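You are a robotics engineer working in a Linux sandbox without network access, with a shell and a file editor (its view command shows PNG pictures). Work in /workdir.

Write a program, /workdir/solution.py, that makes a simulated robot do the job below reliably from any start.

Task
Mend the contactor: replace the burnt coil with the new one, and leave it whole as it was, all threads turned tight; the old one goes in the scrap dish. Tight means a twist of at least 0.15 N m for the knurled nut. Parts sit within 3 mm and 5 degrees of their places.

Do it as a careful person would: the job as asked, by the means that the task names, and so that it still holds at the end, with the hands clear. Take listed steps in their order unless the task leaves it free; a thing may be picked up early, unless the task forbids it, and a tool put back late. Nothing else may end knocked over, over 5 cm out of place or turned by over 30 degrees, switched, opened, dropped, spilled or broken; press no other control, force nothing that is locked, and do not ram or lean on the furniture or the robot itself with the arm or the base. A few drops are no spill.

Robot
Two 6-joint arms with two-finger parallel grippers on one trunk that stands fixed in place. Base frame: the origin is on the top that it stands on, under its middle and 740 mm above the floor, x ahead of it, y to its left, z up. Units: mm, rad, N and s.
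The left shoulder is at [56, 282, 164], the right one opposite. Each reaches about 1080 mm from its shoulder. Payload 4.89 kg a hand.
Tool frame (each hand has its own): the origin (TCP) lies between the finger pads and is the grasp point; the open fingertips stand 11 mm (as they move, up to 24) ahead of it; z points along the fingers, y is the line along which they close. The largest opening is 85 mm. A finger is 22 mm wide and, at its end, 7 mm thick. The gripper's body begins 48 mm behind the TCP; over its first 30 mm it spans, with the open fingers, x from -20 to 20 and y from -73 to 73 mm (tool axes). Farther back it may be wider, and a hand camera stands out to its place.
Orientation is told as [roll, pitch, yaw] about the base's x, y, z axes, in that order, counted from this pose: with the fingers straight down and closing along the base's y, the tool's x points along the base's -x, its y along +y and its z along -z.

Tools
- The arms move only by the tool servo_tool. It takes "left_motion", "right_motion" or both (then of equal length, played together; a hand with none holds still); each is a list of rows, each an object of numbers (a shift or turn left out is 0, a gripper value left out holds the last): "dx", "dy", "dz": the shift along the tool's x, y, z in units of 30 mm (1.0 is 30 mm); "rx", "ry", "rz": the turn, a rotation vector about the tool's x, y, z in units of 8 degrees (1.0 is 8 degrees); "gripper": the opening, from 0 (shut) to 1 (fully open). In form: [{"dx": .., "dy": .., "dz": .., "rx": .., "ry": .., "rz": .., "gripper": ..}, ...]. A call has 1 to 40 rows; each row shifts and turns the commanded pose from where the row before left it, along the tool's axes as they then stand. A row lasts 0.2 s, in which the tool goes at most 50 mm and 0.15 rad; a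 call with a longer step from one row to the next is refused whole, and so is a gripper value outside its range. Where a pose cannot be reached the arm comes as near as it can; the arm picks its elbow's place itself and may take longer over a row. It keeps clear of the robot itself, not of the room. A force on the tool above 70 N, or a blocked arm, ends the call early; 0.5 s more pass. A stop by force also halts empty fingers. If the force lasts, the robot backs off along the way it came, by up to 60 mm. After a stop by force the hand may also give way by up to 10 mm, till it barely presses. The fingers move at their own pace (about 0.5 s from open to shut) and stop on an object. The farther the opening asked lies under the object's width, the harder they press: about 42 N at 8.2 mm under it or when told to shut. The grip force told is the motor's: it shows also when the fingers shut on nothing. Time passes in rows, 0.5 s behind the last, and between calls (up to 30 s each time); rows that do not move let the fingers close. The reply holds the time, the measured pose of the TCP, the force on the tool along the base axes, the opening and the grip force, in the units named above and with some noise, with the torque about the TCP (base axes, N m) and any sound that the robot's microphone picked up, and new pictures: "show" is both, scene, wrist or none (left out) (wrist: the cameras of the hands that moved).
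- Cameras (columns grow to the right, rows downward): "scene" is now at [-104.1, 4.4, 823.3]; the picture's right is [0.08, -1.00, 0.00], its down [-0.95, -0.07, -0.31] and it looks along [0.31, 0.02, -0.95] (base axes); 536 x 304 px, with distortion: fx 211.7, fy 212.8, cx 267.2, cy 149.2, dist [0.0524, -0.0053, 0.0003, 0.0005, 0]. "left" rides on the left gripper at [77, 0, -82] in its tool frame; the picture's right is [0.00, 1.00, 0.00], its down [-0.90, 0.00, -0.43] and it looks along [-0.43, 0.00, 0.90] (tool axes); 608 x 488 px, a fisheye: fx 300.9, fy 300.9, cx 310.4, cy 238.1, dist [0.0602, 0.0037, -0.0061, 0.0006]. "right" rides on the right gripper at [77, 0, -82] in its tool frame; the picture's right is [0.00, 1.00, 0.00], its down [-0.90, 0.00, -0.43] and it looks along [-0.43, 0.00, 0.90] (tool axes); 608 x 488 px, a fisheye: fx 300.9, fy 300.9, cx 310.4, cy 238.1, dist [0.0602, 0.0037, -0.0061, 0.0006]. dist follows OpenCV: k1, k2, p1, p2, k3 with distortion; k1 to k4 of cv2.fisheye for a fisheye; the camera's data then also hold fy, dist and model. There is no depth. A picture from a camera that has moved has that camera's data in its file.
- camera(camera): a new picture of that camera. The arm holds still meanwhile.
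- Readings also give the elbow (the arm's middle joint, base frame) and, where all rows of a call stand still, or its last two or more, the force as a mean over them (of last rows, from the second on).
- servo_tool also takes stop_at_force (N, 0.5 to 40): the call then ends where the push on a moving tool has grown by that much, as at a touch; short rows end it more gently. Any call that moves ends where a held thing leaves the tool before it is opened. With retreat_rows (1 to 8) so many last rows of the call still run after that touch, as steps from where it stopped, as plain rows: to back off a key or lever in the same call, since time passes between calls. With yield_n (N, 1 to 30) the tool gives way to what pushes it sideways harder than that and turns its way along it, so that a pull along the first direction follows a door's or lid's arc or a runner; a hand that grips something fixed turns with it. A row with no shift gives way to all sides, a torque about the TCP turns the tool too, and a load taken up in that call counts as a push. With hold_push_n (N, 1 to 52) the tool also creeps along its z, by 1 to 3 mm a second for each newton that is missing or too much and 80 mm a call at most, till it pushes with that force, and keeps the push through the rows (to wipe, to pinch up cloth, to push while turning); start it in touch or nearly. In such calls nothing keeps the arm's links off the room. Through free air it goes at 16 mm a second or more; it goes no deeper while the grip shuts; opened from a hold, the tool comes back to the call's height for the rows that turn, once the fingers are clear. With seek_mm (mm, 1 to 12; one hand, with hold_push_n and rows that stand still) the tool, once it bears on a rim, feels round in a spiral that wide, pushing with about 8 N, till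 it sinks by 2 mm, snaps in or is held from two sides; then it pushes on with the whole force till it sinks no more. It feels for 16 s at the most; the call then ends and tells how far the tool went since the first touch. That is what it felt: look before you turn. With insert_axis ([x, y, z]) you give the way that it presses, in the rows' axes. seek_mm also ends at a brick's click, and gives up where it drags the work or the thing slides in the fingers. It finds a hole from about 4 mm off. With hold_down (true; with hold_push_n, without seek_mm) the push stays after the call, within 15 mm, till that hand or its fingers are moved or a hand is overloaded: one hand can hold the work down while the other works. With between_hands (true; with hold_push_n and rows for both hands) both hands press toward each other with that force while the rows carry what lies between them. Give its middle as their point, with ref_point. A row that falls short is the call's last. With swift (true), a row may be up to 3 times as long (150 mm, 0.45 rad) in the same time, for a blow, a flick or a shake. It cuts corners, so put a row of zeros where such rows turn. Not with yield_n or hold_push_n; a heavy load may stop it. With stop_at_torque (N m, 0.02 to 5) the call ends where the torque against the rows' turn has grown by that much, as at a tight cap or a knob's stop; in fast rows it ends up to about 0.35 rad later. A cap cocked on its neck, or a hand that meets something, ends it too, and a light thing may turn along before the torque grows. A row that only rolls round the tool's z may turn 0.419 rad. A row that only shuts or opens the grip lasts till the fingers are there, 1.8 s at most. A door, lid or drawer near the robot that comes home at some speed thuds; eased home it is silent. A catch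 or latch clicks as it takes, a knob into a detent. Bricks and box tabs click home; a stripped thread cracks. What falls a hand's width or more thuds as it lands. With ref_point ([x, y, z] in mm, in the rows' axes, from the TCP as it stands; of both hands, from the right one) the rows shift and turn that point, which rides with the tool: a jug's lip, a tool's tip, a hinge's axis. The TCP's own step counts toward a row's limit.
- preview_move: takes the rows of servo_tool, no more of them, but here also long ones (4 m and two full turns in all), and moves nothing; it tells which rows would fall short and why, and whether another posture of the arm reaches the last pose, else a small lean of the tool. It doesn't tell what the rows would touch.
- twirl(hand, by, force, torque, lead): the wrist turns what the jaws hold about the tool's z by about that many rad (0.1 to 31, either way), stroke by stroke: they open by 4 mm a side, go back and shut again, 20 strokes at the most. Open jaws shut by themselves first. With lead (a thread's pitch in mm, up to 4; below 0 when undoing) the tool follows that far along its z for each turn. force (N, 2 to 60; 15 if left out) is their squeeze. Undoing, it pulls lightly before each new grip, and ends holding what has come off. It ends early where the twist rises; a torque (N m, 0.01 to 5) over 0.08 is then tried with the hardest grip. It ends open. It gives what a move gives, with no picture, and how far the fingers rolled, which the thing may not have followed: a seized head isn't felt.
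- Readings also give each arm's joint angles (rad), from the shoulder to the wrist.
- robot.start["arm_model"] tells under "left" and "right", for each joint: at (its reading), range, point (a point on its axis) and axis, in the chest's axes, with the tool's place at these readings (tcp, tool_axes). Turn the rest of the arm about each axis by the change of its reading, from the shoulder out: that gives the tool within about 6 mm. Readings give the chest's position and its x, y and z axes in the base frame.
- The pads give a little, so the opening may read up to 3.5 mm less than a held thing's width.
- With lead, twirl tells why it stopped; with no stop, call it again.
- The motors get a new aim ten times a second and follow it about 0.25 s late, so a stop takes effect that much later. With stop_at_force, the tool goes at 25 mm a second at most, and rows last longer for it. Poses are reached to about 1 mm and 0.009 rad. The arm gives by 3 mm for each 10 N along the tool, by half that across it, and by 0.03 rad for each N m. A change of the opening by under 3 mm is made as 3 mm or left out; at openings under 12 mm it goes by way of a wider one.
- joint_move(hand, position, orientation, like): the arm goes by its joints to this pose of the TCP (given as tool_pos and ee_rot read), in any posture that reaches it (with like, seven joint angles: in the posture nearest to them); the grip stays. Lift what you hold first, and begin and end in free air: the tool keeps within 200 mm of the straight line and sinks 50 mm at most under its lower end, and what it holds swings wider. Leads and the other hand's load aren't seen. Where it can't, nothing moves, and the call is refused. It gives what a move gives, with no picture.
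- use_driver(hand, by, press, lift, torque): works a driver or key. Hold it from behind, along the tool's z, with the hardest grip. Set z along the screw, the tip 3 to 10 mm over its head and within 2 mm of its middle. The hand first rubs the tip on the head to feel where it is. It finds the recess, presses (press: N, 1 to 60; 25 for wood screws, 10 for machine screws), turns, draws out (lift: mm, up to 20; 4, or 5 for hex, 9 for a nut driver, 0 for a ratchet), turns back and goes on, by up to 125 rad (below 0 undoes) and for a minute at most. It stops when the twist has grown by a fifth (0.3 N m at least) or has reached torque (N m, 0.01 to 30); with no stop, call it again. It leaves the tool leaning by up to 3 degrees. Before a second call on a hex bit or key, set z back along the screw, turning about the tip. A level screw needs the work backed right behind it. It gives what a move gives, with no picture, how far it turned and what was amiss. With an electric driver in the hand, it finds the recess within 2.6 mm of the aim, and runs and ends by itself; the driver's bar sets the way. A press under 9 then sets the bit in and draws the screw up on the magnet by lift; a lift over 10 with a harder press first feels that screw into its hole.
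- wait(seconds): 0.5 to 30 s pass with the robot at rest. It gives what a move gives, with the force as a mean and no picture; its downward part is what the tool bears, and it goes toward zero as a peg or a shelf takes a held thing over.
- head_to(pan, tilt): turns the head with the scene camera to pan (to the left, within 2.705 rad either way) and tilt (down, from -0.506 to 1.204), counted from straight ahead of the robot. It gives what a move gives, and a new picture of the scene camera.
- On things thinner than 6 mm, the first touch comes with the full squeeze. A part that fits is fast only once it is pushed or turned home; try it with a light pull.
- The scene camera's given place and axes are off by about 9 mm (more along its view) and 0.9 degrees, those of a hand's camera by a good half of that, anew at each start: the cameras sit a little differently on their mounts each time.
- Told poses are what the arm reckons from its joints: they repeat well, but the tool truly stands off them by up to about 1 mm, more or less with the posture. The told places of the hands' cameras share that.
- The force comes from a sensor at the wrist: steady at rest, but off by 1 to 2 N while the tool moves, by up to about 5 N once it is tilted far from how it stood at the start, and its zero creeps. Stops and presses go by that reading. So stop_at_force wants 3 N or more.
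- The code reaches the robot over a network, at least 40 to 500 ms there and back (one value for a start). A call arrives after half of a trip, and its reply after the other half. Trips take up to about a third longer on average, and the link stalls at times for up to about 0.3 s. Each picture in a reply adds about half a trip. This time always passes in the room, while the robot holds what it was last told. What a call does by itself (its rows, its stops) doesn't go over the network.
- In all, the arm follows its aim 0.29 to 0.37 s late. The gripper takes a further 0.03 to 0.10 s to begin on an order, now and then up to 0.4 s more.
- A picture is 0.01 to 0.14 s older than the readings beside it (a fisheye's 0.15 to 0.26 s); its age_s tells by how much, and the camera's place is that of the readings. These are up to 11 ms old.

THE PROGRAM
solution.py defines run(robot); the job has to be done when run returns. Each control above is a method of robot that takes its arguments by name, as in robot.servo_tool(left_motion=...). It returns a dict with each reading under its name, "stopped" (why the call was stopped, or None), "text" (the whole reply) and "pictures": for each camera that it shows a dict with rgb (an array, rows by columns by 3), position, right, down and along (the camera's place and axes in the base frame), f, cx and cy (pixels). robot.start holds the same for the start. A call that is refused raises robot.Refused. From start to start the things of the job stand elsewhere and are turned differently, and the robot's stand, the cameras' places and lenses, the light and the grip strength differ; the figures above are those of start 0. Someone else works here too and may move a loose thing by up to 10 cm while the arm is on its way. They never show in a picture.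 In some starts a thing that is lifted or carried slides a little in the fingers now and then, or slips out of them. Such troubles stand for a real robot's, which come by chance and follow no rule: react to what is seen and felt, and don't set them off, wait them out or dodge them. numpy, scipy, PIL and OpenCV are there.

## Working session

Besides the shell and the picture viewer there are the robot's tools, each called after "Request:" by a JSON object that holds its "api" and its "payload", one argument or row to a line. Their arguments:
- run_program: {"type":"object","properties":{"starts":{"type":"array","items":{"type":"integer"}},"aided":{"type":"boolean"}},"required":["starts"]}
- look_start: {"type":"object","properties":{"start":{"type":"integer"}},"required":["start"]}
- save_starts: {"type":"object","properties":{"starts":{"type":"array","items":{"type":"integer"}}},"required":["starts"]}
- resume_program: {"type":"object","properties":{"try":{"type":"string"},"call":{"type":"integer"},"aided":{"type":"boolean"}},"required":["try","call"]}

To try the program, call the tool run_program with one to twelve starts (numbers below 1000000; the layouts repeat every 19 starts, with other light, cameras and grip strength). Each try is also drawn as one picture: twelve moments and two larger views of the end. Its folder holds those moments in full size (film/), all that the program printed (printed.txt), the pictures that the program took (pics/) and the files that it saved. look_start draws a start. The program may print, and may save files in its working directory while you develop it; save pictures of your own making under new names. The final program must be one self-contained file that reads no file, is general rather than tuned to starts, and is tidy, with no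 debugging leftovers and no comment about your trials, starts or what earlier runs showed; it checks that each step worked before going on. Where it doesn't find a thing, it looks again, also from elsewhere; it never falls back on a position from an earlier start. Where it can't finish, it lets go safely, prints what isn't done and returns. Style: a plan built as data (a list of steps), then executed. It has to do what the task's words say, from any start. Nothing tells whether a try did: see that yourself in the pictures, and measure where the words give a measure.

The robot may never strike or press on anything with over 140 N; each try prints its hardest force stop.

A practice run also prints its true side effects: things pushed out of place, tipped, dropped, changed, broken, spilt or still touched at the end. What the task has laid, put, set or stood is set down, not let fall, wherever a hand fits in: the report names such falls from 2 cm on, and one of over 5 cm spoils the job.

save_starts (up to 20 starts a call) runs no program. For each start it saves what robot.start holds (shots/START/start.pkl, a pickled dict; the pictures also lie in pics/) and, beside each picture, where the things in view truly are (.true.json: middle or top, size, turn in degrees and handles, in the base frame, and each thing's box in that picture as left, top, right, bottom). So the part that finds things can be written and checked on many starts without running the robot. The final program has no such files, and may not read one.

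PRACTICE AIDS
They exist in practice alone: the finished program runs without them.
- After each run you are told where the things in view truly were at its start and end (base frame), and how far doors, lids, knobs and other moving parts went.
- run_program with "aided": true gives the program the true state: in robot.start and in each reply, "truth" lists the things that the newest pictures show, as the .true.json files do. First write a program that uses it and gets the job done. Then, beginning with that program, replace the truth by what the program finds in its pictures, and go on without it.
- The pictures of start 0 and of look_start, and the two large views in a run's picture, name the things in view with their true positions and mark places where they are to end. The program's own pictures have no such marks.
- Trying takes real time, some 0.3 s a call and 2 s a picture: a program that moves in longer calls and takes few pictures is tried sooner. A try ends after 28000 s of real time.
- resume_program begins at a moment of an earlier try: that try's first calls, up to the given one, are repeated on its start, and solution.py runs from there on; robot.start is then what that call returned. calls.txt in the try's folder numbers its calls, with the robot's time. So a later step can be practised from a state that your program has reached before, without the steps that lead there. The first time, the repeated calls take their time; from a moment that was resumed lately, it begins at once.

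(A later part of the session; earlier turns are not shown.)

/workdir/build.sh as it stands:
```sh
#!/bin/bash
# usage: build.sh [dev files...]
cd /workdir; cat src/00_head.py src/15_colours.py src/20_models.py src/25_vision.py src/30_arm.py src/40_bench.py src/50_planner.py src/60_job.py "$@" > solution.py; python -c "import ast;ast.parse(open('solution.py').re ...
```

```bash
cd /workdir && cat dev/trace.py dev/lib.py
```

```text
# ======== dev trace
import pickle, time, traceback, functools
np.set_printoptions(suppress=True, linewidth=200, precision=2)
LOG = open('log.txt', 'w'); JOB = None; DEPTH = [0]; NV = [0]; TRUTH = [None]
SAVE = globals().get('SAVE', 'trouble')
def log(*a, loud=False):
    t = JOB.hand.reply['time_s'] if JOB else 0
    print(f'{t:6.1f} ' + ' ' * DEPTH[0], *a, file=LOG, flush=True)
    if loud: print(t, *a)
def brief(x):
    if isinstance(x, Thing): return x.name
    if isinstance(x, Step): return x.words
    if isinstance(x, Grasp): return f'Grasp({x.pose} open {x.opening:.0f} w {x.width:.0f} swing {x.swing:.2f} {x.straight})'
    if isinstance(x, Sighting): return f'S({brief(x.place)} c{x.colours:.2f} e{x.edges:.2f})'
    if isinstance(x, View): return f'v{x.n}'
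    if isinstance(x, np.ndarray) and x.shape == (4, 4): return f'P({x[:3, 3].round(1)} yaw {np.degrees(yaw_of(x)):.0f} tilt {np.degrees(tilt_of(x)):.0f})'
    if isinstance(x, (list, tuple)): return '[' + ' '.join(brief(y) for y in x[:5]) + ']'
    if isinstance(x, float): return f'{x:.2f}'
    if callable(x): return 'f'
    return str(x).replace('\n', '')[:70]
def traced(cls, name, enter=True):
    f = getattr(cls, name)
    @functools.wraps(f)
    def g(self, *a, **k):
        if enter: log(name, *map(brief, a))
        DEPTH[0] += 1; t0 = time.process_time()
        try: r = f(self, *a, **k)
        except Exception as e:
            if not hasattr(e, 'told'):
                e.told = 1; log('!!', name, type(e).__name__, str(e)[:150], JOB.hand.pose, 'w', JOB.hand.width, loud=True)
                if not isinstance(e, Failure): log(traceback.format_exc(), loud=True)
            raise
        finally: DEPTH[0] -= 1
        if not enter: log(name, *map(brief, a), '->', brief(r), f'({time.process_time() - t0:.1f}s)')
        return r
    setattr(cls, name, g)
TN = {'near nut': 'knurled nut', 'far nut': 'knurled nut', 'cover': 'contactor cover', 'leaflet': 'contactor leaflet'}
def true_of(thing):
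    ts = [t for t in TRUTH[0] or [] if t['name'] == TN.get(thing.name, thing.name)]
    if not ts or thing.place is None: return ''
    t = min(ts, key=lambda t: np.linalg.norm(t['centre'] - thing.middle))
    return f"err {(thing.middle - t['centre']).round(1)} true tilt {t['tilt']} yaw {t['yaw'] + 90}"
_init = Job.__init__
def init(self, robot):
    global JOB
    _init(self, robot); JOB = self
    cam = robot.camera
    def camera(**k):
        r = cam(**k); TRUTH[0] = r.get('truth'); self.last = r; return r
    self.robot = type('R', (), {'camera': staticmethod(camera), '__getattr__': lambda s, n: getattr(robot, n)})()
Job.__init__ = init
_look = Job.look
def look(self):
    v = _look(self); NV[0] += 1; v.n = NV[0]; v.reply = self.last
    v.state = {k: x for k, x in self.hand.reply.items() if k not in ('pictures', 'truth')}
    return v
Job.look = look
def dump(kind, thing, views, **more):
    b = JOB.bench
    things = {t.name: (t.place, t.doubt) for t in (b.base, b.dish, b.leaflet, *b.parts.values())}
    vs = [dict(picture=v.reply['pictures']['left'], truth=v.reply.get('truth'), state=v.state, solids=[(s.material, s.place, s.half, s.hole, s.round) for s in v.robot_solids]) for v in views]
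    pickle.dump(dict(name=thing.name, views=vs, things=things, mount=JOB.mount, border=b.mat.border, free=b.mat.free, **more), open(f'd{views[-1].n:03d}_{kind}_{thing.name.replace(" ", "_")}.pkl', 'wb'))
_accept = Bench.accept
def accept(self, thing, views, s, expected=False):
    r = _accept(self, thing, views, s, expected)
    log('accept' if r else 'REJECT', thing.name, brief(views), brief(s), expected, brief(thing.place), true_of(thing), loud=not r)
    return r
Bench.accept = accept
for _n in ('examine', 'scan', 'locate'):
    def _mk(n):
        f = getattr(Bench, n)
        def g(self, thing, views, *a, **k):
            if n == 'examine' or (n == 'scan' and len(a) > 2) or SAVE == 'all': dump(n, thing, views, args=a[:2])
            before = thing.place, thing.doubt
            r = f(self, thing, views, *a, **k)
            if n == 'locate' and not r and SAVE != 'all':
                after = thing.place, thing.doubt; thing.place, thing.doubt = before; dump(n, thing, views); thing.place, thing.doubt = after
            return r
        setattr(Bench, n, g)
    _mk(_n)
_held = Bench.measure_held
def held(self, part, view, axes):
    before = part.place; sights = []; _s = self.sight
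    self.sight = lambda *a, **k: (sights.append(_s(*a, **k)) or sights[-1])
    r = _held(self, part, view, axes); del self.sight
    h = np.linalg.inv(JOB.hand.place) @ part.place; d = shift_between(part.model, before, part.place)
    log('held' if r and d < 2 else 'SLID' if r else 'UNSEEN', part.name, brief(view), h[:3, 3].round(1), f'tilt {np.degrees(tilt_of(part.place)):.1f}', *[f'c{s[0].colours:.2f} e{s[0].edges:.2f}' for s in sights], 'w', JOB.hand.width, true_of(part), loud=not r or d >= 2)
    if not r or SAVE == 'all':
        after, part.place = part.place, before; dump('held', part, [view], axes=axes); part.place = after
    return r
Bench.measure_held = held
for _n in ('do', 'take', 'lift', 'carry', 'set_down', 'put_aside', 'insert', 'straddle', 'spin', 'recover', 'examine', 'release', 'give_up'): traced(Job, _n)
for _n in ('way_to', 'grasp', 'free_spot', 'viewpoint', 'dish_spot', 'stroke_range'): traced(Planner, _n, False)
traced(Bench, 'scan', False); traced(Bench, 'sight_freely', False); traced(Hand, 'lower', False)
_reaches = Hand.reaches
def reaches(self, stops, leading=0):
    r = _reaches(self, stops, leading)
    if not r: log('out of reach', brief(stops[leading:]))
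    return r
Hand.reaches = reaches
_run = run
def run(robot):
    _run(robot); log('end', 'cpu', round(time.process_time()), 'views', NV[0], 'mount', JOB.mount, loud=True)
import glob,pickle,os,sys,time
for _f in ['00_head','15_colours','20_models','25_vision']:
    exec(compile(open(f'/workdir/src/{_f}.py').read(),_f,'exec'))
def save(f,im): cv2.imwrite(f,im[:,:,::-1] if im.ndim==3 else im)
def grid(ims,n):
    ims=list(ims)
    while len(ims)%n: ims.append(ims[0]*0)
    return np.vstack([np.hstack(ims[i:i+n]) for i in range(0,len(ims),n)])
def tool_of(s,side='left'): return frame(s[side+'_tool_pos'],Rotation.from_euler('xyz',s[side+'_ee_rot']).as_matrix()@TOOL_DOWN)
def arms(s):
    out=[]
    for side,k in(('left',-1),('right',1)):
        hub=np.array([60,-420.*k,164]); e=np.array(s[side+'_elbow']); h=k*s[side+'_joint angles'][0]; h=np.arctan2(*(np.array(s[side+'_tool_pos'])-hub)[1::-1])-k*np.arcsin(133/np.hypot(*(np.array(s[side+'_tool_pos'])-hub)[:2])); ac=k*np.array([-np.sin(h),np.cos(h),0])
        out+=[drum('any',hub[:2],78,(0,230)),bar(hub,hub+150*ac,(64,64),(0,0,1),True,60),bar(hub+138*ac,e+138*ac,(58,58),ac,True,60)]
    return out
def load(f,mount=None):
    r=pickle.load(open(f,'rb')); s=r['state']; T=tool_of(s)
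    v=View(r['pictures']['left'],np.zeros(6) if mount is None else mount,[g.at(T) for g in gripper_solids(s['left_width'])]+CAMERA_STAND+arms(s))
    v.truth,v.tool,v.state,v.file,v.tag=r.get('truth'),T,s,f,r['tag']; return v
NAMES={'contactor cover':COVER,'armature':ARMATURE,'new coil':NEW_COIL,'burnt coil':BURNT_COIL,'knurled nut':NUT,'scrap dish':DISH,'contactor leaflet':LEAFLET}
def true_place(t):
    return frame([*t['centre'][:2],t['centre'][2]-t['size'][2]/2],turn(np.radians(t['yaw']+90*(t['name']!='scrap dish'))))
def show(v,model,place,solids=(),half=None,size=450,reach=2,g=.6):
    c=v.project(carry(place,model.middle)); half=half or int(1.1*model.radius*300/np.linalg.norm(v.eye-carry(place,model.middle)))+6; z=size/(2*half)
    o=np.round(c).astype(int)-half
    M=np.float32([[z,0,(-o[0]+.5)*z-.5],[0,z,(-o[1]+.5)*z-.5]])
    im=cv2.warpAffine((255*(v.rgb/255)**g).astype(np.uint8),M,(size,size),flags=cv2.INTER_CUBIC)
    P,N,Mt=edge_points(v,model,place,list(solids),None)
    if len(P)>2:
        px=v.project(carry(place,P)); off,sure=match_edges(v,px,N,Mt,reach)
        for p,n,o_,s in zip(px,N,off,sure):
            a=M@np.r_[p,1]; b=M@np.r_[p+o_*n,1]
            if s>.15: cv2.line(im,tuple(np.round(a*16).astype(int)),tuple(np.round(b*16).astype(int)),(0,255,255),1,cv2.LINE_AA,4)
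            cv2.circle(im,tuple(np.round(a*16).astype(int)),20,(255,0,0) if s>.15 else (255,255,0),-1,cv2.LINE_AA,4)
    return im[::-1,::-1].copy()
def calibrate(run):
    mount=np.zeros(6); vs=[load(f,mount) for f in sorted(glob.glob(run+'/v*_cal*.pkl'))]
    C=[true_place(t) for t in vs[0].truth if t['name']=='contactor cover'][0]; C[2,3]=0
    P,q=fit_edges(vs,WHOLE,C,[10,10,0,0,0,.1],[],None,(24,16,10,6,3,2,2),mount)
    return mount,P,q,C,vs
def calibrated(run):
    f=run+'/cal.pk'
    if not os.path.exists(f): pickle.dump(calibrate(run)[:4],open(f,'wb'))
    m,P,q,C=pickle.load(open(f,'rb')); return m,P,C
def pic(run,tag,k=0):
    return load(sorted(glob.glob(run+f'/v*_{tag}.pkl'))[k],calibrated(run)[0])
def world(v,run,skip=None):
    m,P,C=calibrated(run); out={}
    for i,t in enumerate(v.truth):
        if t['name'] in NAMES and t['tilt']<4:
            T=true_place(t); T[:2,3]+=(P-C)[:2,3]; out[t['name']+str(i)]=(NAMES[t['name']],T)
    out['base0']=(BASE,P)
    return out
def others(w,key): return [s for k,(m,T) in w.items() if k!=key for s in m.at(T)]
def key_of(w,name,near): return min([k for k in w if k.startswith(name)],key=lambda k:np.linalg.norm(w[k][1][:3,3]-near))
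```

```bash
cd /workdir && ./build.sh dev/trace.py
```

```text
1932 solution.py
```

Request:
{"api": "run_program", "payload": {
  "starts": [0],
  "aided": true
}}

```text
start 0: the program ran to its end; ended at 851 s after 405 calls; force stops 0; side effects: none; picture: runs/017_start0/film.png
truly, at the start (base frame, mm): new coil middle [278.0, -18.0, 14.0], turned 99.0 degrees; contactor cover middle [160.0, 40.0, 55.0], turned -90.0 degrees; knurled nut middle [129.0, 59.0, 95.0], turned -90.0 degrees; knurled nut middle [191.0, 21.0, 95.0], turned -90.0 degrees; con scrap top [130.0, -149.0, 4.0], turned 156.0 degrees; contactor leaflet middle [434.0, 31.0, 133.0], turned -85.0 degrees
truly, at the end (base frame, mm): contactor cover middle [160.0, 39.0, 55.0], turned -90.0 degrees; knurled nut middle [129.0, 59.0, 95.0], turned 46.0 degrees; knurled nut middle [191.0, 21.0, 95.0], turned -98.0 degrees; burnt coil middle [130.0, -150.0, 18.0], turned -60.0 degrees; con scrap top [130.0, -149.0, 4.0], turned 156.0 degrees; contactor leaflet middle [434.0, 31.0, 133.0], turned -85.0 degrees; scrap dish middle [130.0, -149.0, 14.0], turned 156.0 degrees
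516.0 SLID armature v66 [ 1.   0.5 32.9] tilt 1.6 c0.57 e0.32 c0.61 e0.33 w 39.6 err [-1.3  0.1  0.7] true tilt 0 yaw 0.0
The contactor is mended.
850.6 end cpu 75 views 95 mount [ 2.67  0.34 -3.45 -0.   -0.01  0.01]
```

View /workdir/runs/017_start0/film.png

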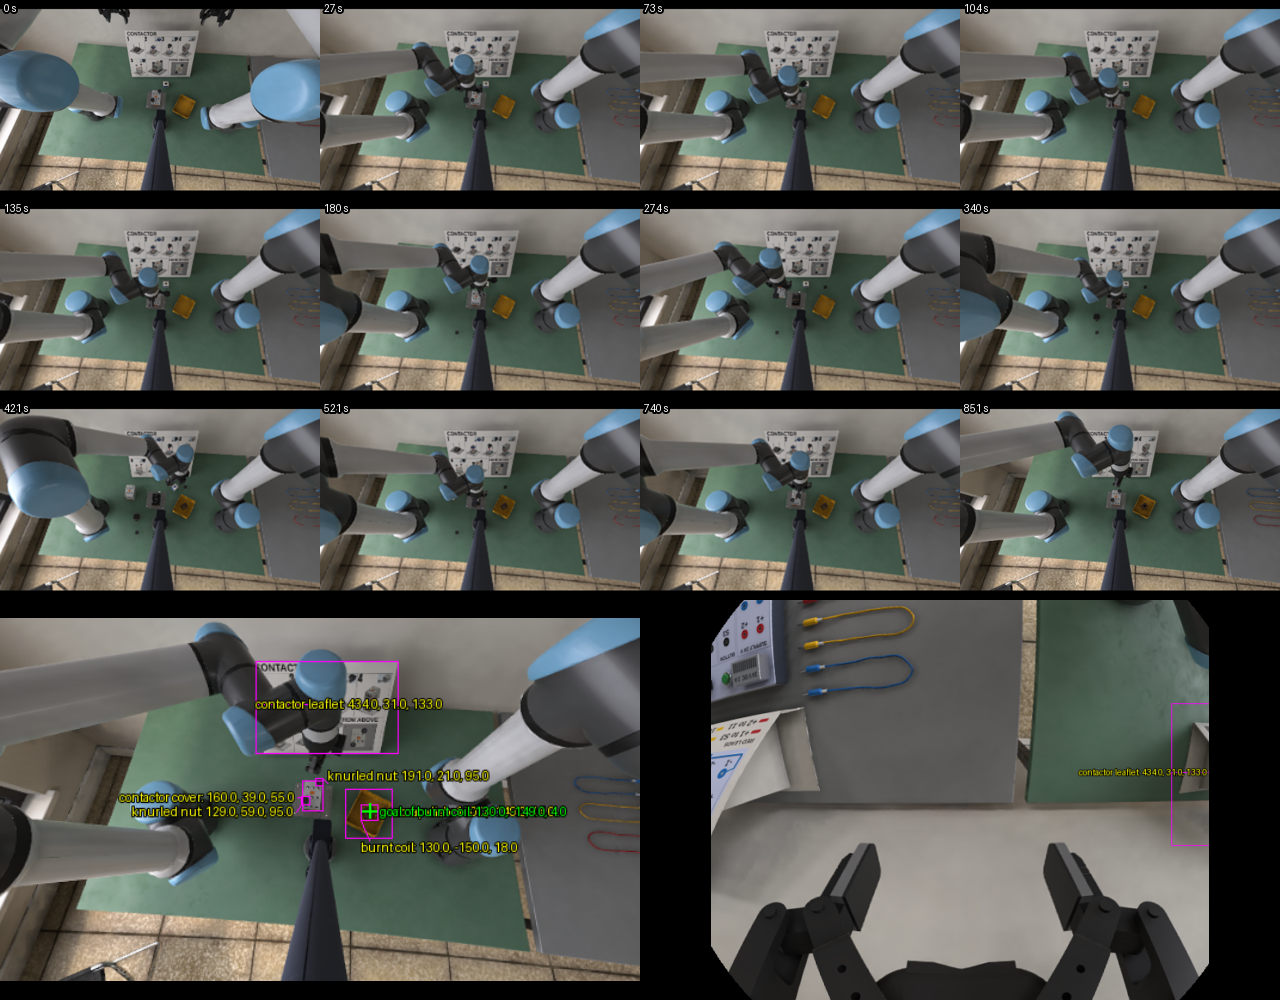

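```bash
cd /workdir && ls runs/017_start0 && cut -c1-200 runs/017_start0/log.txt | head -150
```

```text
calls.txt
d049_scan_new_coil.pkl
d052_examine_new_coil.pkl
film
film.png
log.txt
pics
printed.txt
solution.py
   0.0  do raise the hands
  10.7  do find the contactor
  10.7   way_to [260 150 350 0 0.20] 85.10 -> [[259.6 150.1 350.    0.    0.2] [260.  150.  350.    0.    0.2]] (0.0s)
  13.0   way_to [260 -40 350 0 0.20] 85.10 -> [[260.  -40.  350.    0.    0.2]] (0.0s)
  16.1   scan leaflet [v1 v2] [250.   0.] 350 -> [S(P([437.1  31.5   0.7] yaw 6 tilt 0) c0.74 e0.48) S(P([437.1  32.7   0.7] yaw 6 tilt 0) c0.73 e0.48) S(P([437.5  27.    0.7] yaw 6 tilt 0) c0.70 e0.4
  16.1   scan contactor [v1 v2] [250.   0.] 350 -> [S(P([161.3  41.3   0. ] yaw -0 tilt 0) c1.19 e0.51) S(P([161.3  41.3   0. ] yaw 0 tilt 0) c1.19 e0.51) S(P([161.3  41.2   0. ] yaw 180 tilt 0) c1.19
  16.1   way_to [161.31   6.34 150.     0.     0.  ] 85.10 -> [[161.31   6.34 350.     0.     0.  ] [161.31   6.34 150.     0.     0.  ]] (0.0s)
  24.0   way_to [161.31  76.34 150.     0.     0.  ] 85.10 -> [[161.31  76.34 150.     0.     0.  ]] (0.0s)
  26.6   way_to [161.31  41.34 135.     1.3    0.  ] 85.10 -> [[161.31  41.34 150.     1.3    0.  ] [161.31  41.34 135.     1.3    0.  ]] (0.0s)
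  31.1   way_to [171.31  41.34 190.     0.     0.35] 85.10 -> [[161.31  41.34 190.     1.3    0.  ] [171.31  41.34 190.     0.     0.35]] (0.0s)
  35.9   way_to [161.31  41.34 135.    -1.3    0.  ] 85.10 -> [[161.31  41.34 190.    -1.3    0.  ] [161.31  41.34 135.    -1.3    0.  ]] (0.0s)
  40.7   way_to [161.31  41.34 135.    -2.6    0.  ] 85.10 -> [[161.31  41.34 135.    -2.6    0.  ]] (0.0s)
  43.6   way_to [161.31  41.34 130.     0.     0.  ] 85.10 -> [[161.31  41.34 135.     0.     0.  ] [161.31  41.34 130.     0.     0.  ]] (0.0s)
  47.6  do find the dish and the new coil
  47.6   scan leaflet [v1 v2] [250.   0.] 350 -> [S(P([437.4  29.    0.7] yaw 5 tilt 0) c0.69 e0.57) S(P([437.3  29.7   0.7] yaw 5 tilt 0) c0.69 e0.57) S(P([437.7  25.3   0.7] yaw 5 tilt 0) c0.68 e0.5
  47.6   scan scrap dish [v1 v2] [250.   0.] 350 -> [S(P([ 130.  -148.9    0. ] yaw 156 tilt 0) c1.63 e0.20) S(P([ 129.9 -148.9    0. ] yaw -24 tilt 0) c1.60 e0.20) S(P([ 132.1 -162.    -0. ] yaw -113
  47.6   scan new coil [v1 v2] [250.   0.] 350 -> [S(P([278.8 -18.2   0. ] yaw 8 tilt 0) c0.90 e0.41) S(P([278.9 -18.2   0. ] yaw -171 tilt 0) c0.90 e0.40) S(P([277.1 -20.8   0. ] yaw 98 tilt 0) c0.68
  47.6   free_spot cover P([ 0.  0. 47.] yaw 180 tilt 180) 0.00 [159.91  39.6   55.05] -> [191.91 215.6   47.    -0.     0.  ] (0.0s)
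  47.6   free_spot armature P([ 0.  0. 33.] yaw 180 tilt 180) 0.00 [159.91  39.6   56.  ] -> [ 31.91 151.6   33.    -0.     0.  ] (0.0s)
  47.6   free_spot near nut P([ 0.   0.  26.5] yaw 180 tilt 180) 0.00 [128.98  58.71  94.5 ] -> [-63.02 138.71  26.5   -0.     0.  ] (0.0s)
  47.6   free_spot far nut P([ 0.   0.  26.5] yaw 180 tilt 180) 0.00 [190.84  20.48  94.5 ] -> [ 270.84 -155.52   26.5     0.      0.  ] (0.0s)
  47.6  do take the near nut off
  47.6   straddle near nut 0
  47.6    stroke_range [128.98  58.71 112.5    0.     0.  ] -> [-3.96 1.94] (0.0s)
  47.6    way_to [128.98  58.71 140.5   -3.96   0.  ] 85.10 -> [[161.31  41.34 140.5    0.     0.  ] [128.98  58.71 140.5   -3.96   0.  ]] (0.0s)
  67.4    accept near nut [v10] S(P([128.9  58.6  85.9] yaw -0 tilt 0) c1.03 e0.51) True P([128.9  58.6  85.9] yaw -0 tilt 0) err [-0.1 -0.4 -0.6] true tilt 0 yaw 0.0
  74.4    lower 112.42 112.42 -> -0.22 (0.0s)
  74.4   spin 5.38 -3.96 1.94
 137.2   lift
 138.7    held near nut v11 [-0.5  0.2 26.3] tilt 0.4 c0.85 e0.24 c0.85 e0.24 w 22.4 err [-0.3 -0.4 -0.4] true tilt 0 yaw 254.0
 138.7   put_aside
 138.7    set_down [-63.02 138.71  26.5   -0.     0.  ]
 138.7     carry f
 138.7      way_to [-63.02 138.71  62.33  -0.     0.  ] 22.40 -> [[204.18 111.43 136.5    1.63   0.  ] [-63.02 138.71 136.5   -0.     0.  ] [-63.02 138.71  62.33  -0.     0.  ]] (0.1s)
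 141.8      held near nut v12 [-0.5  0.4 26.2] tilt 0.1 c0.90 e0.28 c0.89 e0.30 w 22.4 err [-0.1  0.1 -0.7] true tilt 0 yaw 254.0
 145.1      held near nut v13 [-0.5  0.5 26.2] tilt 0.3 c0.87 e0.37 c0.86 e0.37 w 22.4 err [-0.  -0.4 -0.7] true tilt 0 yaw 208.0
 148.4      held near nut v14 [-0.2  0.8 26.2] tilt 0.2 c0.92 e0.43 c0.91 e0.43 w 22.4 err [ 0.1 -0.1 -0.5] true tilt 0 yaw 161.0
 150.9      held near nut v15 [ 0.1  0.6 26.2] tilt 0.2 c0.87 e0.42 c0.89 e0.42 w 22.4 err [-0.   0.3 -0.4] true tilt 0 yaw 161.0
 155.1     lower 26.25 25.61 -> -0.05 (0.0s)
 155.1     release
 158.1     accept near nut [v16] S(P([-63.1 138.7   0. ] yaw 0 tilt 0) c1.09 e0.52) True P([-63.1 138.7   0. ] yaw 0 tilt 0) err [-0.1 -0.3 -0.5] true tilt 0 yaw 161.0
 158.1  do take the far nut off
 158.1   straddle far nut 0
 158.1    stroke_range [190.84  20.48 112.5    0.     0.  ] -> [-3.88 2.02] (0.0s)
 158.1    way_to [190.84  20.48 140.5   -3.88   0.  ] 38 -> [[-63.02 138.71 140.5   -0.     0.  ] [190.84  20.48 140.5   -3.88   0.  ]] (0.0s)
 166.9    accept far nut [v17] S(P([190.9  20.6  86.2] yaw -0 tilt 0) c0.70 e0.58) True P([190.9  20.6  86.2] yaw -0 tilt 0) err [-0.1 -0.4 -0.3] true tilt 0 yaw 0.0
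 173.8    lower 112.75 112.75 -> -0.05 (0.0s)
 173.8   spin 5.05 -3.88 2.02
 232.1   lift
 233.5    held far nut v18 [-0.3  0.3 26.4] tilt 0.3 c0.10 e0.37 c0.08 e0.37 w 23.5 err [-0.2  0.  -0.1] true tilt 0 yaw 114.0
 233.5   put_aside
 233.5    set_down [ 270.84 -155.52   26.5     0.      0.  ]
 233.5     carry f
 233.5      way_to [ 270.84 -155.52   62.42    0.      0.  ] 23.50 -> [[ 270.84 -155.52  136.5     0.      0.  ] [ 270.84 -155.52   62.42    0.      0.  ]] (0.0s)
 237.3      held far nut v19 [ 0.1  0.3 26.6] tilt 0.4 c0.87 e0.45 c0.90 e0.43 w 23.5 err [-0.2 -0.7 -0.5] true tilt 0 yaw 60.0
 240.8      held far nut v20 [ 1.   0.4 26.9] tilt 0.3 c0.23 e0.48 c0.24 e0.48 w 23.5 err [-1.3 -0.2 -0.3] true tilt 0 yaw 5.0
 243.5      held far nut v21 [ 0.6  0.4 26.6] tilt 0.4 c0.91 e0.53 c0.89 e0.53 w 23.5 err [-0.8 -0.1 -0.4] true tilt 0 yaw 5.0
 247.7     lower 26.69 25.51 -> 0.21 (0.0s)
 247.7     release
 250.8     accept far nut [v22] S(P([ 270.6 -155.1    0. ] yaw 0 tilt 0) c1.03 e0.48) True P([ 270.6 -155.1    0. ] yaw 0 tilt 0) err [-0.4 -0.1 -0.5] true tilt 0 yaw 5.0
 250.8  do take the cover off
 250.8   take cover
 250.8    grasp cover True -> Grasp([159.91  39.6   71.    -0.     0.  ] open 72 w 56 swing 0.00 True) (0.1s)
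 250.8    way_to [159.91  39.6  120.16  -0.     0.  ] 72.20 -> [[ 270.84 -155.52  120.16    0.      0.  ] [225.49 -11.6  120.16  -0.     0.  ] [159.91  39.6  120.16  -0.     0.  ]] (0.0s)
 255.6    accept cover [v23] S(P([160.1  39.6  24. ] yaw -0 tilt 0) c1.12 e0.74) True P([160.1  39.6  24. ] yaw -0 tilt 0) err [ 0.1 -0.4  0. ] true tilt 0 yaw 0.0
 263.9    lower 71.00 71.00 -> 0.80 (0.0s)
 266.0    lift
 270.4     held cover v24 [ 0.2  0.8 48.4] tilt 0.2 c0.58 e0.70 c0.62 e0.07 w 56.1 err [-0.3 -0.3 -0.4] true tilt 0 yaw 0.0
 270.4   put_aside 0.00
 270.4    set_down [191.91 215.6   47.    -0.     0.  ]
 270.4     carry f
 270.4      way_to [191.91 215.6   84.43  -0.     0.  ] 56.10 -> [[191.91 215.6  158.18  -0.     0.  ] [191.91 215.6   84.43  -0.     0.  ]] (0.0s)
 273.7      held cover v25 [ 0.2  0.8 48.1] tilt 0.2 c0.63 e0.70 c0.67 e0.08 w 56.1 err [ 0.7  0.3 -0. ] true tilt 0 yaw 0.0
 276.8      held cover v26 [ 0.3  0.5 48.2] tilt 0.2 c0.79 e0.71 c0.79 e0.71 w 56.1 err [ 0.7  0.  -0.4] true tilt 0 yaw 0.0
 279.7      held cover v27 [ 0.6  0.7 48. ] tilt 0.2 c0.95 e0.70 c0.95 e0.70 w 56.1 err [ 0.1 -0.1 -0.1] true tilt 0 yaw 0.0
 284.3     lower 48.18 43.18 -> -0.18 (0.0s)
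 284.3     release
 287.6     accept cover [v28] S(P([191.5 215.9   0. ] yaw -0 tilt 0) c1.44 e0.76) True P([191.5 215.9   0. ] yaw -0 tilt 0) err [ 0.5 -0.1  0. ] true tilt 0 yaw 0.0
 287.6  do take the armature out
 287.6   take armature
 287.6    grasp armature True -> Grasp([159.91  39.6   71.    -0.     0.  ] open 56 w 40 swing 0.00 True) (0.2s)
 287.6    way_to [159.91  39.6  112.11  -0.     0.  ] 68.00 -> [[191.91 215.6  112.11  -0.     0.  ] [159.91  39.6  112.11  -0.     0.  ]] (0.0s)
 291.8    accept armature [v29] S(P([159.7  39.7  38. ] yaw -0 tilt 0) c0.46 e0.29) True P([159.7  39.7  38. ] yaw -0 tilt 0) err [-0.3 -0.3  0. ] true tilt 0 yaw 0.0
 299.6    lower 71.00 71.00 -> -0.40 (0.0s)
 301.6    lift
 303.2     held armature v30 [ 0.3  0.6 33. ] tilt 0.0 c0.58 e0.29 c0.58 e0.29 w 39.6 err [-0.5 -0.1 -0.7] true tilt 0 yaw 0.0
 303.2   put_aside 0.00
 303.2    set_down [ 31.91 151.6   33.    -0.     0.  ]
 303.2     carry f
 303.2      way_to [ 31.91 151.6   69.04  -0.     0.  ] 39.60 -> [[159.69  39.9  103.85  -0.     0.  ] [204.18 111.43 103.85  -0.     0.  ] [ 31.91 151.6  103.85  -0.     0.  ] [ 31.91 151.6   69.04  
 306.2      held armature v31 [ 0.5  0.8 33.1] tilt 0.1 c0.60 e0.27 c0.58 e0.27 w 39.6 err [-0.9  0.2 -0.2] true tilt 0 yaw 0.0
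 309.3      held armature v32 [ 0.1  0.3 32.7] tilt 0.1 c0.68 e0.34 c0.67 e0.32 w 39.6 err [-0.5 -0.  -0.6] true tilt 0 yaw 0.0
 312.2      held armature v33 [ 0.3  0.4 33. ] tilt 0.2 c0.72 e0.33 c0.72 e0.33 w 39.6 err [ 0.   0.1 -0.3] true tilt 0 yaw 0.0
 315.2      held armature v34 [ 0.3  0.5 33.3] tilt 1.2 c0.75 e0.30 c0.80 e0.30 w 39.6 err [-0.3 -0.1 -0.2] true tilt 0 yaw 0.0
 317.6      held armature v35 [ 0.3  0.3 33.4] tilt 1.4 c0.80 e0.32 c0.80 e0.32 w 39.6 err [-0.1 -0.3 -0.4] true tilt 0 yaw 0.0
 322.1     lower 33.96 28.96 -> -1.36 (0.0s)
 322.1     release
 325.4     accept armature [v36] S(P([ 31.6 152.1   0. ] yaw -0 tilt 0) c0.96 e0.21) True P([ 31.6 152.1   0. ] yaw -0 tilt 0) err [-0.4  0.1 -0. ] true tilt 0 yaw 0.0
 325.4  do put the burnt coil in the dish
 325.4   take burnt coil
 325.4    grasp burnt coil False -> Grasp([159.91  39.6   49.    -0.     0.  ] open 54 w 38 swing 0.00 True) (0.2s)
 325.4    way_to [159.91  39.6   82.5   -0.     0.  ] 54.00 -> [[ 31.91 151.6   97.5   -0.     0.  ] [152.42 145.22  97.5   -0.     0.  ] [159.91  39.6   97.5   -0.     0.  ] [159.91  39.6   82.5   -0
 330.8    accept burnt coil [v37] S(P([160.1  40.2  16. ] yaw 0 tilt 0) c1.03 e0.27) True P([160.1  40.2  16. ] yaw 0 tilt 0) err [ 0.1 -0.8  0. ] true tilt 0 yaw 0.0
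 338.4    lower 49.00 49.00 -> -0.40 (0.0s)
 340.3    lift
 342.7     held burnt coil v38 [-0.1  0.8 33. ] tilt 0.0 c0.79 e0.33 c0.80 e0.34 w 38.1 err [-0.2 -0.2 -0.4] true tilt 0 yaw 0.0
 342.7   dish_spot -> [ 130.32 -149.53   37.08    0.53    0.  ] (0.0s)
 342.7   carry f
 342.7    way_to [ 130.32 -149.53   69.08    0.53    0.  ] 38.10 -> [[ 130.32 -149.53   84.85    0.      0.  ] [ 130.32 -149.53   84.85    0.53    0.  ] [ 130.32 -149.53   69.08    0.53    0.  ]] (0.1
 346.4    held burnt coil v39 [-0.2  0.6 33.4] tilt 0.2 c0.78 e0.37 c0.79 e0.36 w 38.1 err [-0.2 -0.1 -0.9] true tilt 0 yaw 0.0
 349.4    held burnt coil v40 [-0.4  0.7 33.3] tilt 0.1 c0.72 e0.30 c0.72 e0.31 w 38.1 err [-0.3 -0.3 -0.6] true tilt 0 yaw 0.0
 352.3    held burnt coil v41 [-0.6  0.8 33.3] tilt 0.2 c0.77 e0.34 c0.78 e0.34 w 38.1 err [-0.5  0.1 -0.6] true tilt 0 yaw 30.0
 354.7    held burnt coil v42 [-0.9  0.8 33.3] tilt 0.2 c0.78 e0.31 c0.77 e0.30 w 38.1 err [-0.2  0.3 -1.2] true tilt 0 yaw 30.0
 354.7   accept scrap dish [v43] S(P([ 129.8 -149.5    0. ] yaw 156 tilt 0) c0.92 e0.18) True P([ 129.8 -149.5    0. ] yaw 156 tilt 0) err [-0.2 -0.5  0. ] true tilt 0 yaw 246.0
 354.7   set_down [ 130.18 -150.19   37.08    0.53    0.  ] 4.00
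 354.7    carry f
 354.7     way_to [ 130.18 -150.19   69.4     0.53    0.  ] 38.10 -> [[ 130.32 -149.53   69.4     0.53    0.  ] [ 130.18 -150.19   69.4     0.53    0.  ]] (0.0s)
 358.4     held burnt coil v44 [-0.9  0.8 33.4] tilt 0.2 c0.77 e0.32 c0.78 e0.32 w 38.1 err [-0.2  0.3 -1.3] true tilt 0 yaw 30.0
 360.7     held burnt coil v45 [-1.   0.8 33.4] tilt 0.2 c0.78 e0.32 c0.79 e0.32 w 38.1 err [-0.2  0.3 -1.3] true tilt 0 yaw 30.0
 365.1    lower 37.51 32.51 -> -0.81 (0.0s)
 365.1    release
 368.2    accept burnt coil [v46] S(P([ 129.1 -150.2    4. ] yaw 30 tilt 0) c0.92 e0.36) True P([ 129.1 -150.2    4. ] yaw 30 tilt 0) err [-0.9 -0.2 -0. ] true tilt 0 yaw 30.0
 368.2  do put the new coil in
 368.2   take new coil
 368.2    grasp new coil True -> Grasp([278.84 -18.23  33.     0.15   0.  ] open 54 w 38 swing 0.00 True) (0.1s)
 368.2    way_to [278.84 -18.23  66.5    0.15   0.  ] 54.00 -> [[278.84 -18.23  72.59   0.15   0.  ] [278.84 -18.23  66.5    0.15   0.  ]] (0.0s)
 372.5    accept new coil [v47] S(P([278.4 -17.7   0. ] yaw 9 tilt 0) c0.98 e0.46) True P([278.4 -17.7   0. ] yaw -171 tilt 0) err [0.4 0.3 0. ] true tilt 0 yaw 189.0
 372.5    grasp new coil True -> Grasp([278.42 -17.71  24.4    0.15   0.  ] open 54 w 38 swing -0.00 False) (0.1s)
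 372.5    way_to [278.42 -17.71  66.5    0.15   0.  ] 54.00 -> [[278.42 -17.71  66.5    0.15   0.  ]] (0.0s)
 375.7    accept new coil [v48] S(P([278.4 -17.7   0. ] yaw -171 tilt 0) c1.03 e0.46) True P([278.4 -17.7   0. ] yaw -171 tilt 0) err [0.4 0.3 0. ] true tilt 0 yaw 189.0
 383.4    lower 24.40 24.40 -> -0.20 (0.0s)
 385.1    lift
 387.5   put_aside -0.00
 387.5    free_spot new coil P([-0.   0.  24.4] yaw 0 tilt 180) 0.00 [278.34 -17.74  60.4 ] -> [262.34 -81.74  24.4   -2.36   0.  ] (0.1s)
 387.5    set_down [262.34 -81.74  24.4   -2.36   0.  ]
 387.5     carry f
 387.5      way_to [262.34 -81.74  68.4   -2.36   0.  ] 38.10 -> [[278.34 -17.74  68.4    0.15   0.  ] [262.34 -81.74  68.4   -2.36   0.  ]] (0.0s)
 398.6     lower 24.40 24.40 -> 0.80 (0.0s)
 398.6     release
 401.9   viewpoint new coil -> [319.54 -48.81 232.66  -2.62   0.  ] (0.2s)
 401.9   way_to [319.54 -48.81 232.66  -2.62   0.  ] 85.00 -> [[262.34 -81.74 232.66  -2.36   0.  ] [319.54 -48.81 232.66  -2.62   0.  ]] (0.0s)
 405.4   scan new coil [v49] [255.   -84.14   0.  ] 260 [[ 0.    0.    1.  ] [ 0.97 -0.    0.24] [-0.    1.   -0.  ] [-0.98  0 -> [S(P([261.3 -81.4  -0. ] yaw 45 tilt 0) c0.98 e0.35) S(P([261.4 -81.4 
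 405.4   examine new coil P([261.3 -81.4  -0. ] yaw 45 tilt 0)
 405.4    viewpoint new coil [] -> [262.79 -80.57  97.21  -2.62   0.  ] (0.1s)
 405.4    way_to [262.79 -80.57  97.21  -2.62   0.  ] 85.00 -> [[262.79 -80.57 232.66  -2.62   0.  ] [262.79 -80.57  97.21  -2.62   0.  ]] (0.0s)
 420.8    viewpoint new coil [[262.79 -80.57  97.21  -2.62   0.  ]] -> [259.9  -80.57  97.21  -0.52   0.  ] (0.2s)
 420.8    way_to [259.9  -80.57  97.21  -0.52   0.  ] 85.00 -> [[259.9  -80.57  97.21  -0.52   0.  ]] (0.0s)
 426.4    viewpoint new coil [[262.79 -80.57  97.21  -2.62   0.  ] [259.9  -80.57  97.21  -0.52   0.  ]] -> [261.34 -83.07  97.21   1.57   0.  ] (0.2s)
 426.4    way_to [261.34 -83.07  97.21   1.57   0.  ] 85.00 -> [[261.34 -83.07  97.21   1.57   0.  ]] (0.0s)
 432.1    sight_freely new coil [<<run_path>.Evidence object at 0x7fd0c18ed050> <<run_path>.Evidence object at 0x7fd0c18eccd0> <<run_path>.Evidence object at 0x7fd0c46a87d0>] [261.34 -81.4   14.  ] ->
```

```bash
cd /workdir && cut -c1-210 runs/017_start0/log.txt | tail -n +151 | grep -v way_to; tail -12 runs/017_start0/calls.txt | cut -c1-250
```

```text
 432.1    accept new coil [v50 v51 v52] S(P([261.1 -81.5   0. ] yaw 45 tilt 0) c0.99 e0.42) False P([261.1 -81.5   0. ] yaw 45 tilt 0) err [ 0.1 -0.5  0. ] true tilt 0 yaw 45.0
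 432.1   take new coil
 432.1    grasp new coil True -> Grasp([261.15 -81.49  33.     0.78   0.  ] open 54 w 38 swing 0.00 True) (0.1s)
 448.1    accept new coil [v53] S(P([261.2 -81.3   0. ] yaw 45 tilt 0) c0.94 e0.43) True P([261.2 -81.3   0. ] yaw 45 tilt 0) err [ 0.2 -0.3  0. ] true tilt 0 yaw 45.0
 455.4    lower 33.00 33.00 -> 0.70 (0.0s)
 457.3    lift
 459.7     held new coil v54 [-0.3  0.6 34.1] tilt 0.0 c0.77 e0.48 c0.77 e0.47 w 38.1 err [-0.1 -0.4 -0.3] true tilt 0 yaw 45.0
 459.7   insert new coil
 459.7    carry f
 463.0     held new coil v55 [ 0.   0.8 34.1] tilt 0.2 c0.63 e0.44 c0.62 e0.44 w 38.1 err [-0.2 -0.4  0.2] true tilt 0 yaw 45.0
 466.5     held new coil v56 [-0.2  0.8 34.2] tilt 0.4 c0.57 e0.44 c0.57 e0.44 w 38.1 err [-0.2  0.1 -0.1] true tilt 0 yaw 0.0
 469.5     held new coil v57 [ 0.   0.6 33.9] tilt 0.5 c0.61 e0.43 c0.60 e0.43 w 38.1 err [ 0.3 -0.3  0.2] true tilt 0 yaw 0.0
 471.9     held new coil v58 [ 0.2  0.5 33.7] tilt 0.5 c0.62 e0.42 c0.60 e0.42 w 38.1 err [-0.6 -0.6 -0.2] true tilt 0 yaw 0.0
 480.6    lower 49.66 45.66 -> 0.24 (0.0s)
 480.6    release
 483.6    accept new coil [v59] S(P([160.1  39.4  16. ] yaw -1 tilt 0) c0.85 e0.44) True P([160.1  39.4  16. ] yaw -1 tilt 0) err [ 0.1 -0.6  0. ] true tilt 0 yaw 0.0
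 483.6  do put the armature back
 483.6   take armature
 483.6    grasp armature True -> Grasp([ 31.59 152.15  33.    -0.01   0.  ] open 56 w 40 swing 0.00 True) (0.2s)
 489.7    accept armature [v60] S(P([ 31.6 152.2   0. ] yaw -0 tilt 0) c0.96 e0.24) True P([ 31.6 152.2   0. ] yaw -0 tilt 0) err [-0.4  0.2 -0. ] true tilt 0 yaw 0.0
 497.2    lower 33.00 33.00 -> 0.10 (0.0s)
 499.2    lift
 501.6     held armature v61 [-0.3  0.4 33.8] tilt 0.8 c0.80 e0.31 c0.81 e0.31 w 39.6 err [-0.2 -0.1  0.1] true tilt 0 yaw 0.0
 501.6   insert armature
 501.6    carry f
 504.7     held armature v62 [-0.4  0.6 33.9] tilt 1.0 c0.82 e0.29 c0.82 e0.29 w 39.6 err [-0.2  0.3 -0.8] true tilt 0 yaw 0.0
 507.6     held armature v63 [-0.4  0.5 33.9] tilt 0.0 c0.74 e0.31 c0.73 e0.31 w 39.6 err [ 0.1 -0.3 -0.7] true tilt 0 yaw 0.0
 510.5     held armature v64 [-0.5  0.6 33.9] tilt 0.2 c0.67 e0.32 c0.73 e0.21 w 39.6 err [-0.3  0.2  0.1] true tilt 0 yaw 0.0
 513.6     held armature v65 [-0.7  0.7 33.6] tilt 0.4 c0.56 e0.35 c0.56 e0.34 w 39.6 err [-0.5  0.3 -0.1] true tilt 0 yaw 0.0
 516.0     SLID armature v66 [ 1.   0.5 32.9] tilt 1.6 c0.57 e0.32 c0.61 e0.33 w 39.6 err [-1.3  0.1  0.7] true tilt 0 yaw 0.0
 518.7     held armature v67 [ 1.   0.7 32.8] tilt 1.9 c0.58 e0.33 c0.56 e0.33 w 39.6 err [-1.3  0.1 -0. ] true tilt 0 yaw 0.0
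 521.0     held armature v68 [ 1.2  0.6 32.8] tilt 2.0 c0.58 e0.33 c0.55 e0.34 w 39.6 err [-1.4  0.2  0.2] true tilt 0 yaw 0.0
 529.8    lower 70.76 66.76 -> 0.84 (0.0s)
 529.8    release
 533.1    accept armature [v69] S(P([161.2  38.7  38. ] yaw -0 tilt 0) c0.50 e0.31) True P([161.2  38.7  38. ] yaw -0 tilt 0) err [ 0.2 -0.3  0. ] true tilt 0 yaw 0.0
 533.1  do put the cover back
 533.1   take cover
 533.1    grasp cover True -> Grasp([191.52 215.86  47.    -0.01   0.  ] open 72 w 56 swing 0.00 True) (0.1s)
 537.9    accept cover [v70] S(P([191.3 215.8   0. ] yaw -0 tilt 0) c1.44 e0.76) True P([191.3 215.8   0. ] yaw -0 tilt 0) err [ 0.3 -0.2  0. ] true tilt 0 yaw 0.0
 545.8    lower 47.00 47.00 -> 0.70 (0.0s)
 547.7    lift
 550.1     held cover v71 [-0.3  0.4 48.2] tilt 0.0 c0.95 e0.69 c0.95 e0.69 w 56.1 err [-0.  -0.1 -0.4] true tilt 0 yaw 0.0
 550.1   insert cover
 550.1    carry f
 553.2     held cover v72 [-0.4  0.6 48.1] tilt 0.1 c0.78 e0.70 c0.78 e0.70 w 56.1 err [ 0.1  0.3 -0.3] true tilt 0 yaw 0.0
 556.3     held cover v73 [-0.6  0.8 48.1] tilt 0.1 c0.63 e0.69 c0.65 e0.09 w 56.1 err [ 0.8 -0.2 -0.2] true tilt 0 yaw 0.0
 559.4     held cover v74 [-0.6  0.7 48. ] tilt 0.2 c0.63 e0.69 c0.73 e0.08 w 56.1 err [ 0.4 -0.8 -0.2] true tilt 0 yaw 0.0
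 571.4    lower 72.04 68.04 -> -0.34 (0.0s)
 571.4    release
 574.6    accept cover [v75] S(P([159.8  38.9  24. ] yaw -0 tilt 0) c1.10 e0.73) True P([159.8  38.9  24. ] yaw -0 tilt 0) err [-0.2 -0.1  0. ] true tilt 0 yaw 0.0
 574.6  do screw the near nut tight
 574.6   take near nut
 574.6    grasp near nut True -> Grasp([-63.07 138.75  26.5    0.     0.  ] open 39 w 23 swing 0.00 True) (0.2s)
 580.5    accept near nut [v76] S(P([-63.2 138.8   0. ] yaw 0 tilt 0) c1.07 e0.53) True P([-63.2 138.8   0. ] yaw 0 tilt 0) err [-0.2 -0.2 -0.5] true tilt 0 yaw 161.0
 587.4    lower 26.50 26.50 -> 0.20 (0.0s)
 588.8    lift
 591.2     held near nut v77 [-0.8  0.5 26.6] tilt 0.0 c0.87 e0.39 c0.86 e0.39 w 22.4 err [-0.  -0.3  0.1] true tilt 0 yaw 159.0
 591.2   insert near nut
 591.2    carry f
 594.0     held near nut v78 [-0.8  0.5 26.5] tilt 0.0 c0.89 e0.40 c0.89 e0.41 w 22.4 err [-0.  -0.1 -0.4] true tilt 0 yaw 159.0
 597.0     held near nut v79 [-0.6  0.6 26.6] tilt 0.1 c0.90 e0.43 c0.91 e0.43 w 22.4 err [-0.5 -0.1  0.2] true tilt 0 yaw 159.0
 600.0     held near nut v80 [-0.8  0.7 26.5] tilt 0.1 c0.81 e0.46 c0.80 e0.47 w 22.4 err [ 0.2 -0.6 -0.3] true tilt 0 yaw 159.0
 607.4    lower 117.47 113.47 -> 0.13 (0.0s)
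 607.4    release
 610.4    accept near nut [v81] S(P([129.   58.7  90.4] yaw -0 tilt 0) c0.89 e0.67) True P([129.   58.7  90.4] yaw -0 tilt 0) err [ 0.  -0.3 -1.1] true tilt 0 yaw 159.0
 610.4   straddle near nut 1
 610.4    stroke_range [129.    58.67 116.91   0.     0.  ] -> [-3.96 1.94] (0.0s)
 616.3    accept near nut [v82] S(P([129.   58.7  91.5] yaw -0 tilt 0) c0.99 e0.42) True P([129.   58.7  91.5] yaw -0 tilt 0) err [-0.  -0.3  0. ] true tilt 0 yaw 159.0
 623.1    lower 118.01 118.01 -> 0.09 (0.0s)
 623.1   spin -4.10 -3.96 1.94
 704.5   accept near nut [v83] S(P([128.8  58.7  85.8] yaw -0 tilt 0) c1.04 e0.64) False P([128.8  58.7  85.8] yaw -0 tilt 0) err [-0.2 -0.3 -0.7] true tilt 0 yaw 136.0
 704.5  do screw the far nut tight
 704.5   take far nut
 704.5    grasp far nut True -> Grasp([ 270.56 -155.15   26.5    -0.      0.  ] open 39 w 23 swing 0.00 True) (0.1s)
 710.0    accept far nut [v84] S(P([ 270.8 -155.3    0. ] yaw 0 tilt 0) c1.04 e0.48) True P([ 270.8 -155.3    0. ] yaw 0 tilt 0) err [-0.2 -0.3 -0.5] true tilt 0 yaw 5.0
 717.0    lower 26.50 26.50 -> 0.40 (0.0s)
 718.3    lift
 720.7     held far nut v85 [ 0.6  0.4 26.9] tilt 0.1 c0.92 e0.50 c0.92 e0.48 w 23.5 err [-0.6  0.  -0.4] true tilt 0 yaw 5.0
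 720.7   insert far nut
 720.7    carry f
 723.6     held far nut v86 [ 0.5  0.4 26.8] tilt 0.1 c0.23 e0.45 c0.23 e0.46 w 23.5 err [-0.6  0.1  0. ] true tilt 0 yaw 5.0
 726.4     held far nut v87 [ 0.7  0.4 26.7] tilt 0.2 c0.74 e0.45 c0.74 e0.46 w 23.5 err [-0.2 -0.4 -0.5] true tilt 0 yaw 5.0
 729.3     held far nut v88 [ 0.7  0.5 26.7] tilt 0.3 c0.91 e0.49 c0.91 e0.50 w 23.5 err [-0.4 -0.3 -0.3] true tilt 0 yaw 6.0
 737.5    lower 117.71 113.71 -> 8.59 (0.0s)
 737.5    held far nut v89 [ 0.5  0.6 26.5] tilt 0.3 c0.87 e0.48 c0.86 e0.49 w 23.5 err [-0.2 -0.   0.3] true tilt 0 yaw 6.0
 737.5    lift
 739.6     held far nut v90 [ 0.8  0.4 26.6] tilt 0.3 c0.90 e0.49 c0.92 e0.49 w 23.5 err [-0.2 -0.2 -0.2] true tilt 0 yaw 6.0
 739.6    carry f
 742.1     held far nut v91 [ 0.4  0.5 26.4] tilt 0.2 c0.92 e0.48 c0.90 e0.47 w 23.5 err [-0.2 -0.1 -0.4] true tilt 0 yaw 6.0
 744.4     held far nut v92 [ 0.7  0.5 26.5] tilt 0.2 c0.90 e0.49 c0.91 e0.48 w 23.5 err [-0.4  0.1 -0.3] true tilt 0 yaw 6.0
 751.8    lower 117.47 113.47 -> 0.33 (0.0s)
 751.8    release
 754.8    accept far nut [v93] S(P([190.9  20.6  90.6] yaw -0 tilt 0) c0.91 e0.62) True P([190.9  20.6  90.6] yaw -0 tilt 0) err [-0.1 -0.4 -0.9] true tilt 0 yaw 6.0
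 754.8   straddle far nut 1
 754.8    stroke_range [190.95  20.55 117.09   0.     0.  ] -> [-3.88 2.02] (0.0s)
 760.9    accept far nut [v94] S(P([190.8  20.6  90.9] yaw -0 tilt 0) c0.58 e0.61) True P([190.8  20.6  90.9] yaw -0 tilt 0) err [-0.2 -0.4 -0.6] true tilt 0 yaw 6.0
 767.8    lower 117.42 117.42 -> -0.42 (0.0s)
 767.8   spin -4.02 -3.88 2.02
 847.7   accept far nut [v95] S(P([190.7  20.5  85.8] yaw -0 tilt 0) c1.00 e0.54) False P([190.7  20.5  85.8] yaw -0 tilt 0) err [-0.3 -0.5 -0.7] true tilt 0 yaw -8.0
 847.7  do take the hand away
 850.6  end cpu 75 views 95 mount [ 2.67  0.34 -3.45 -0.   -0.01  0.01]
394 789.1 s servo_tool
395 797.0 s servo_tool
396 805.0 s servo_tool
397 812.9 s servo_tool
398 814.2 s servo_tool
399 817.8 s servo_tool
400 844.8 s twirl
401 846.0 s joint_move
402 847.7 s servo_tool
403 848.0 s camera
404 848.7 s preview_move
405 850.6 s servo_tool
```

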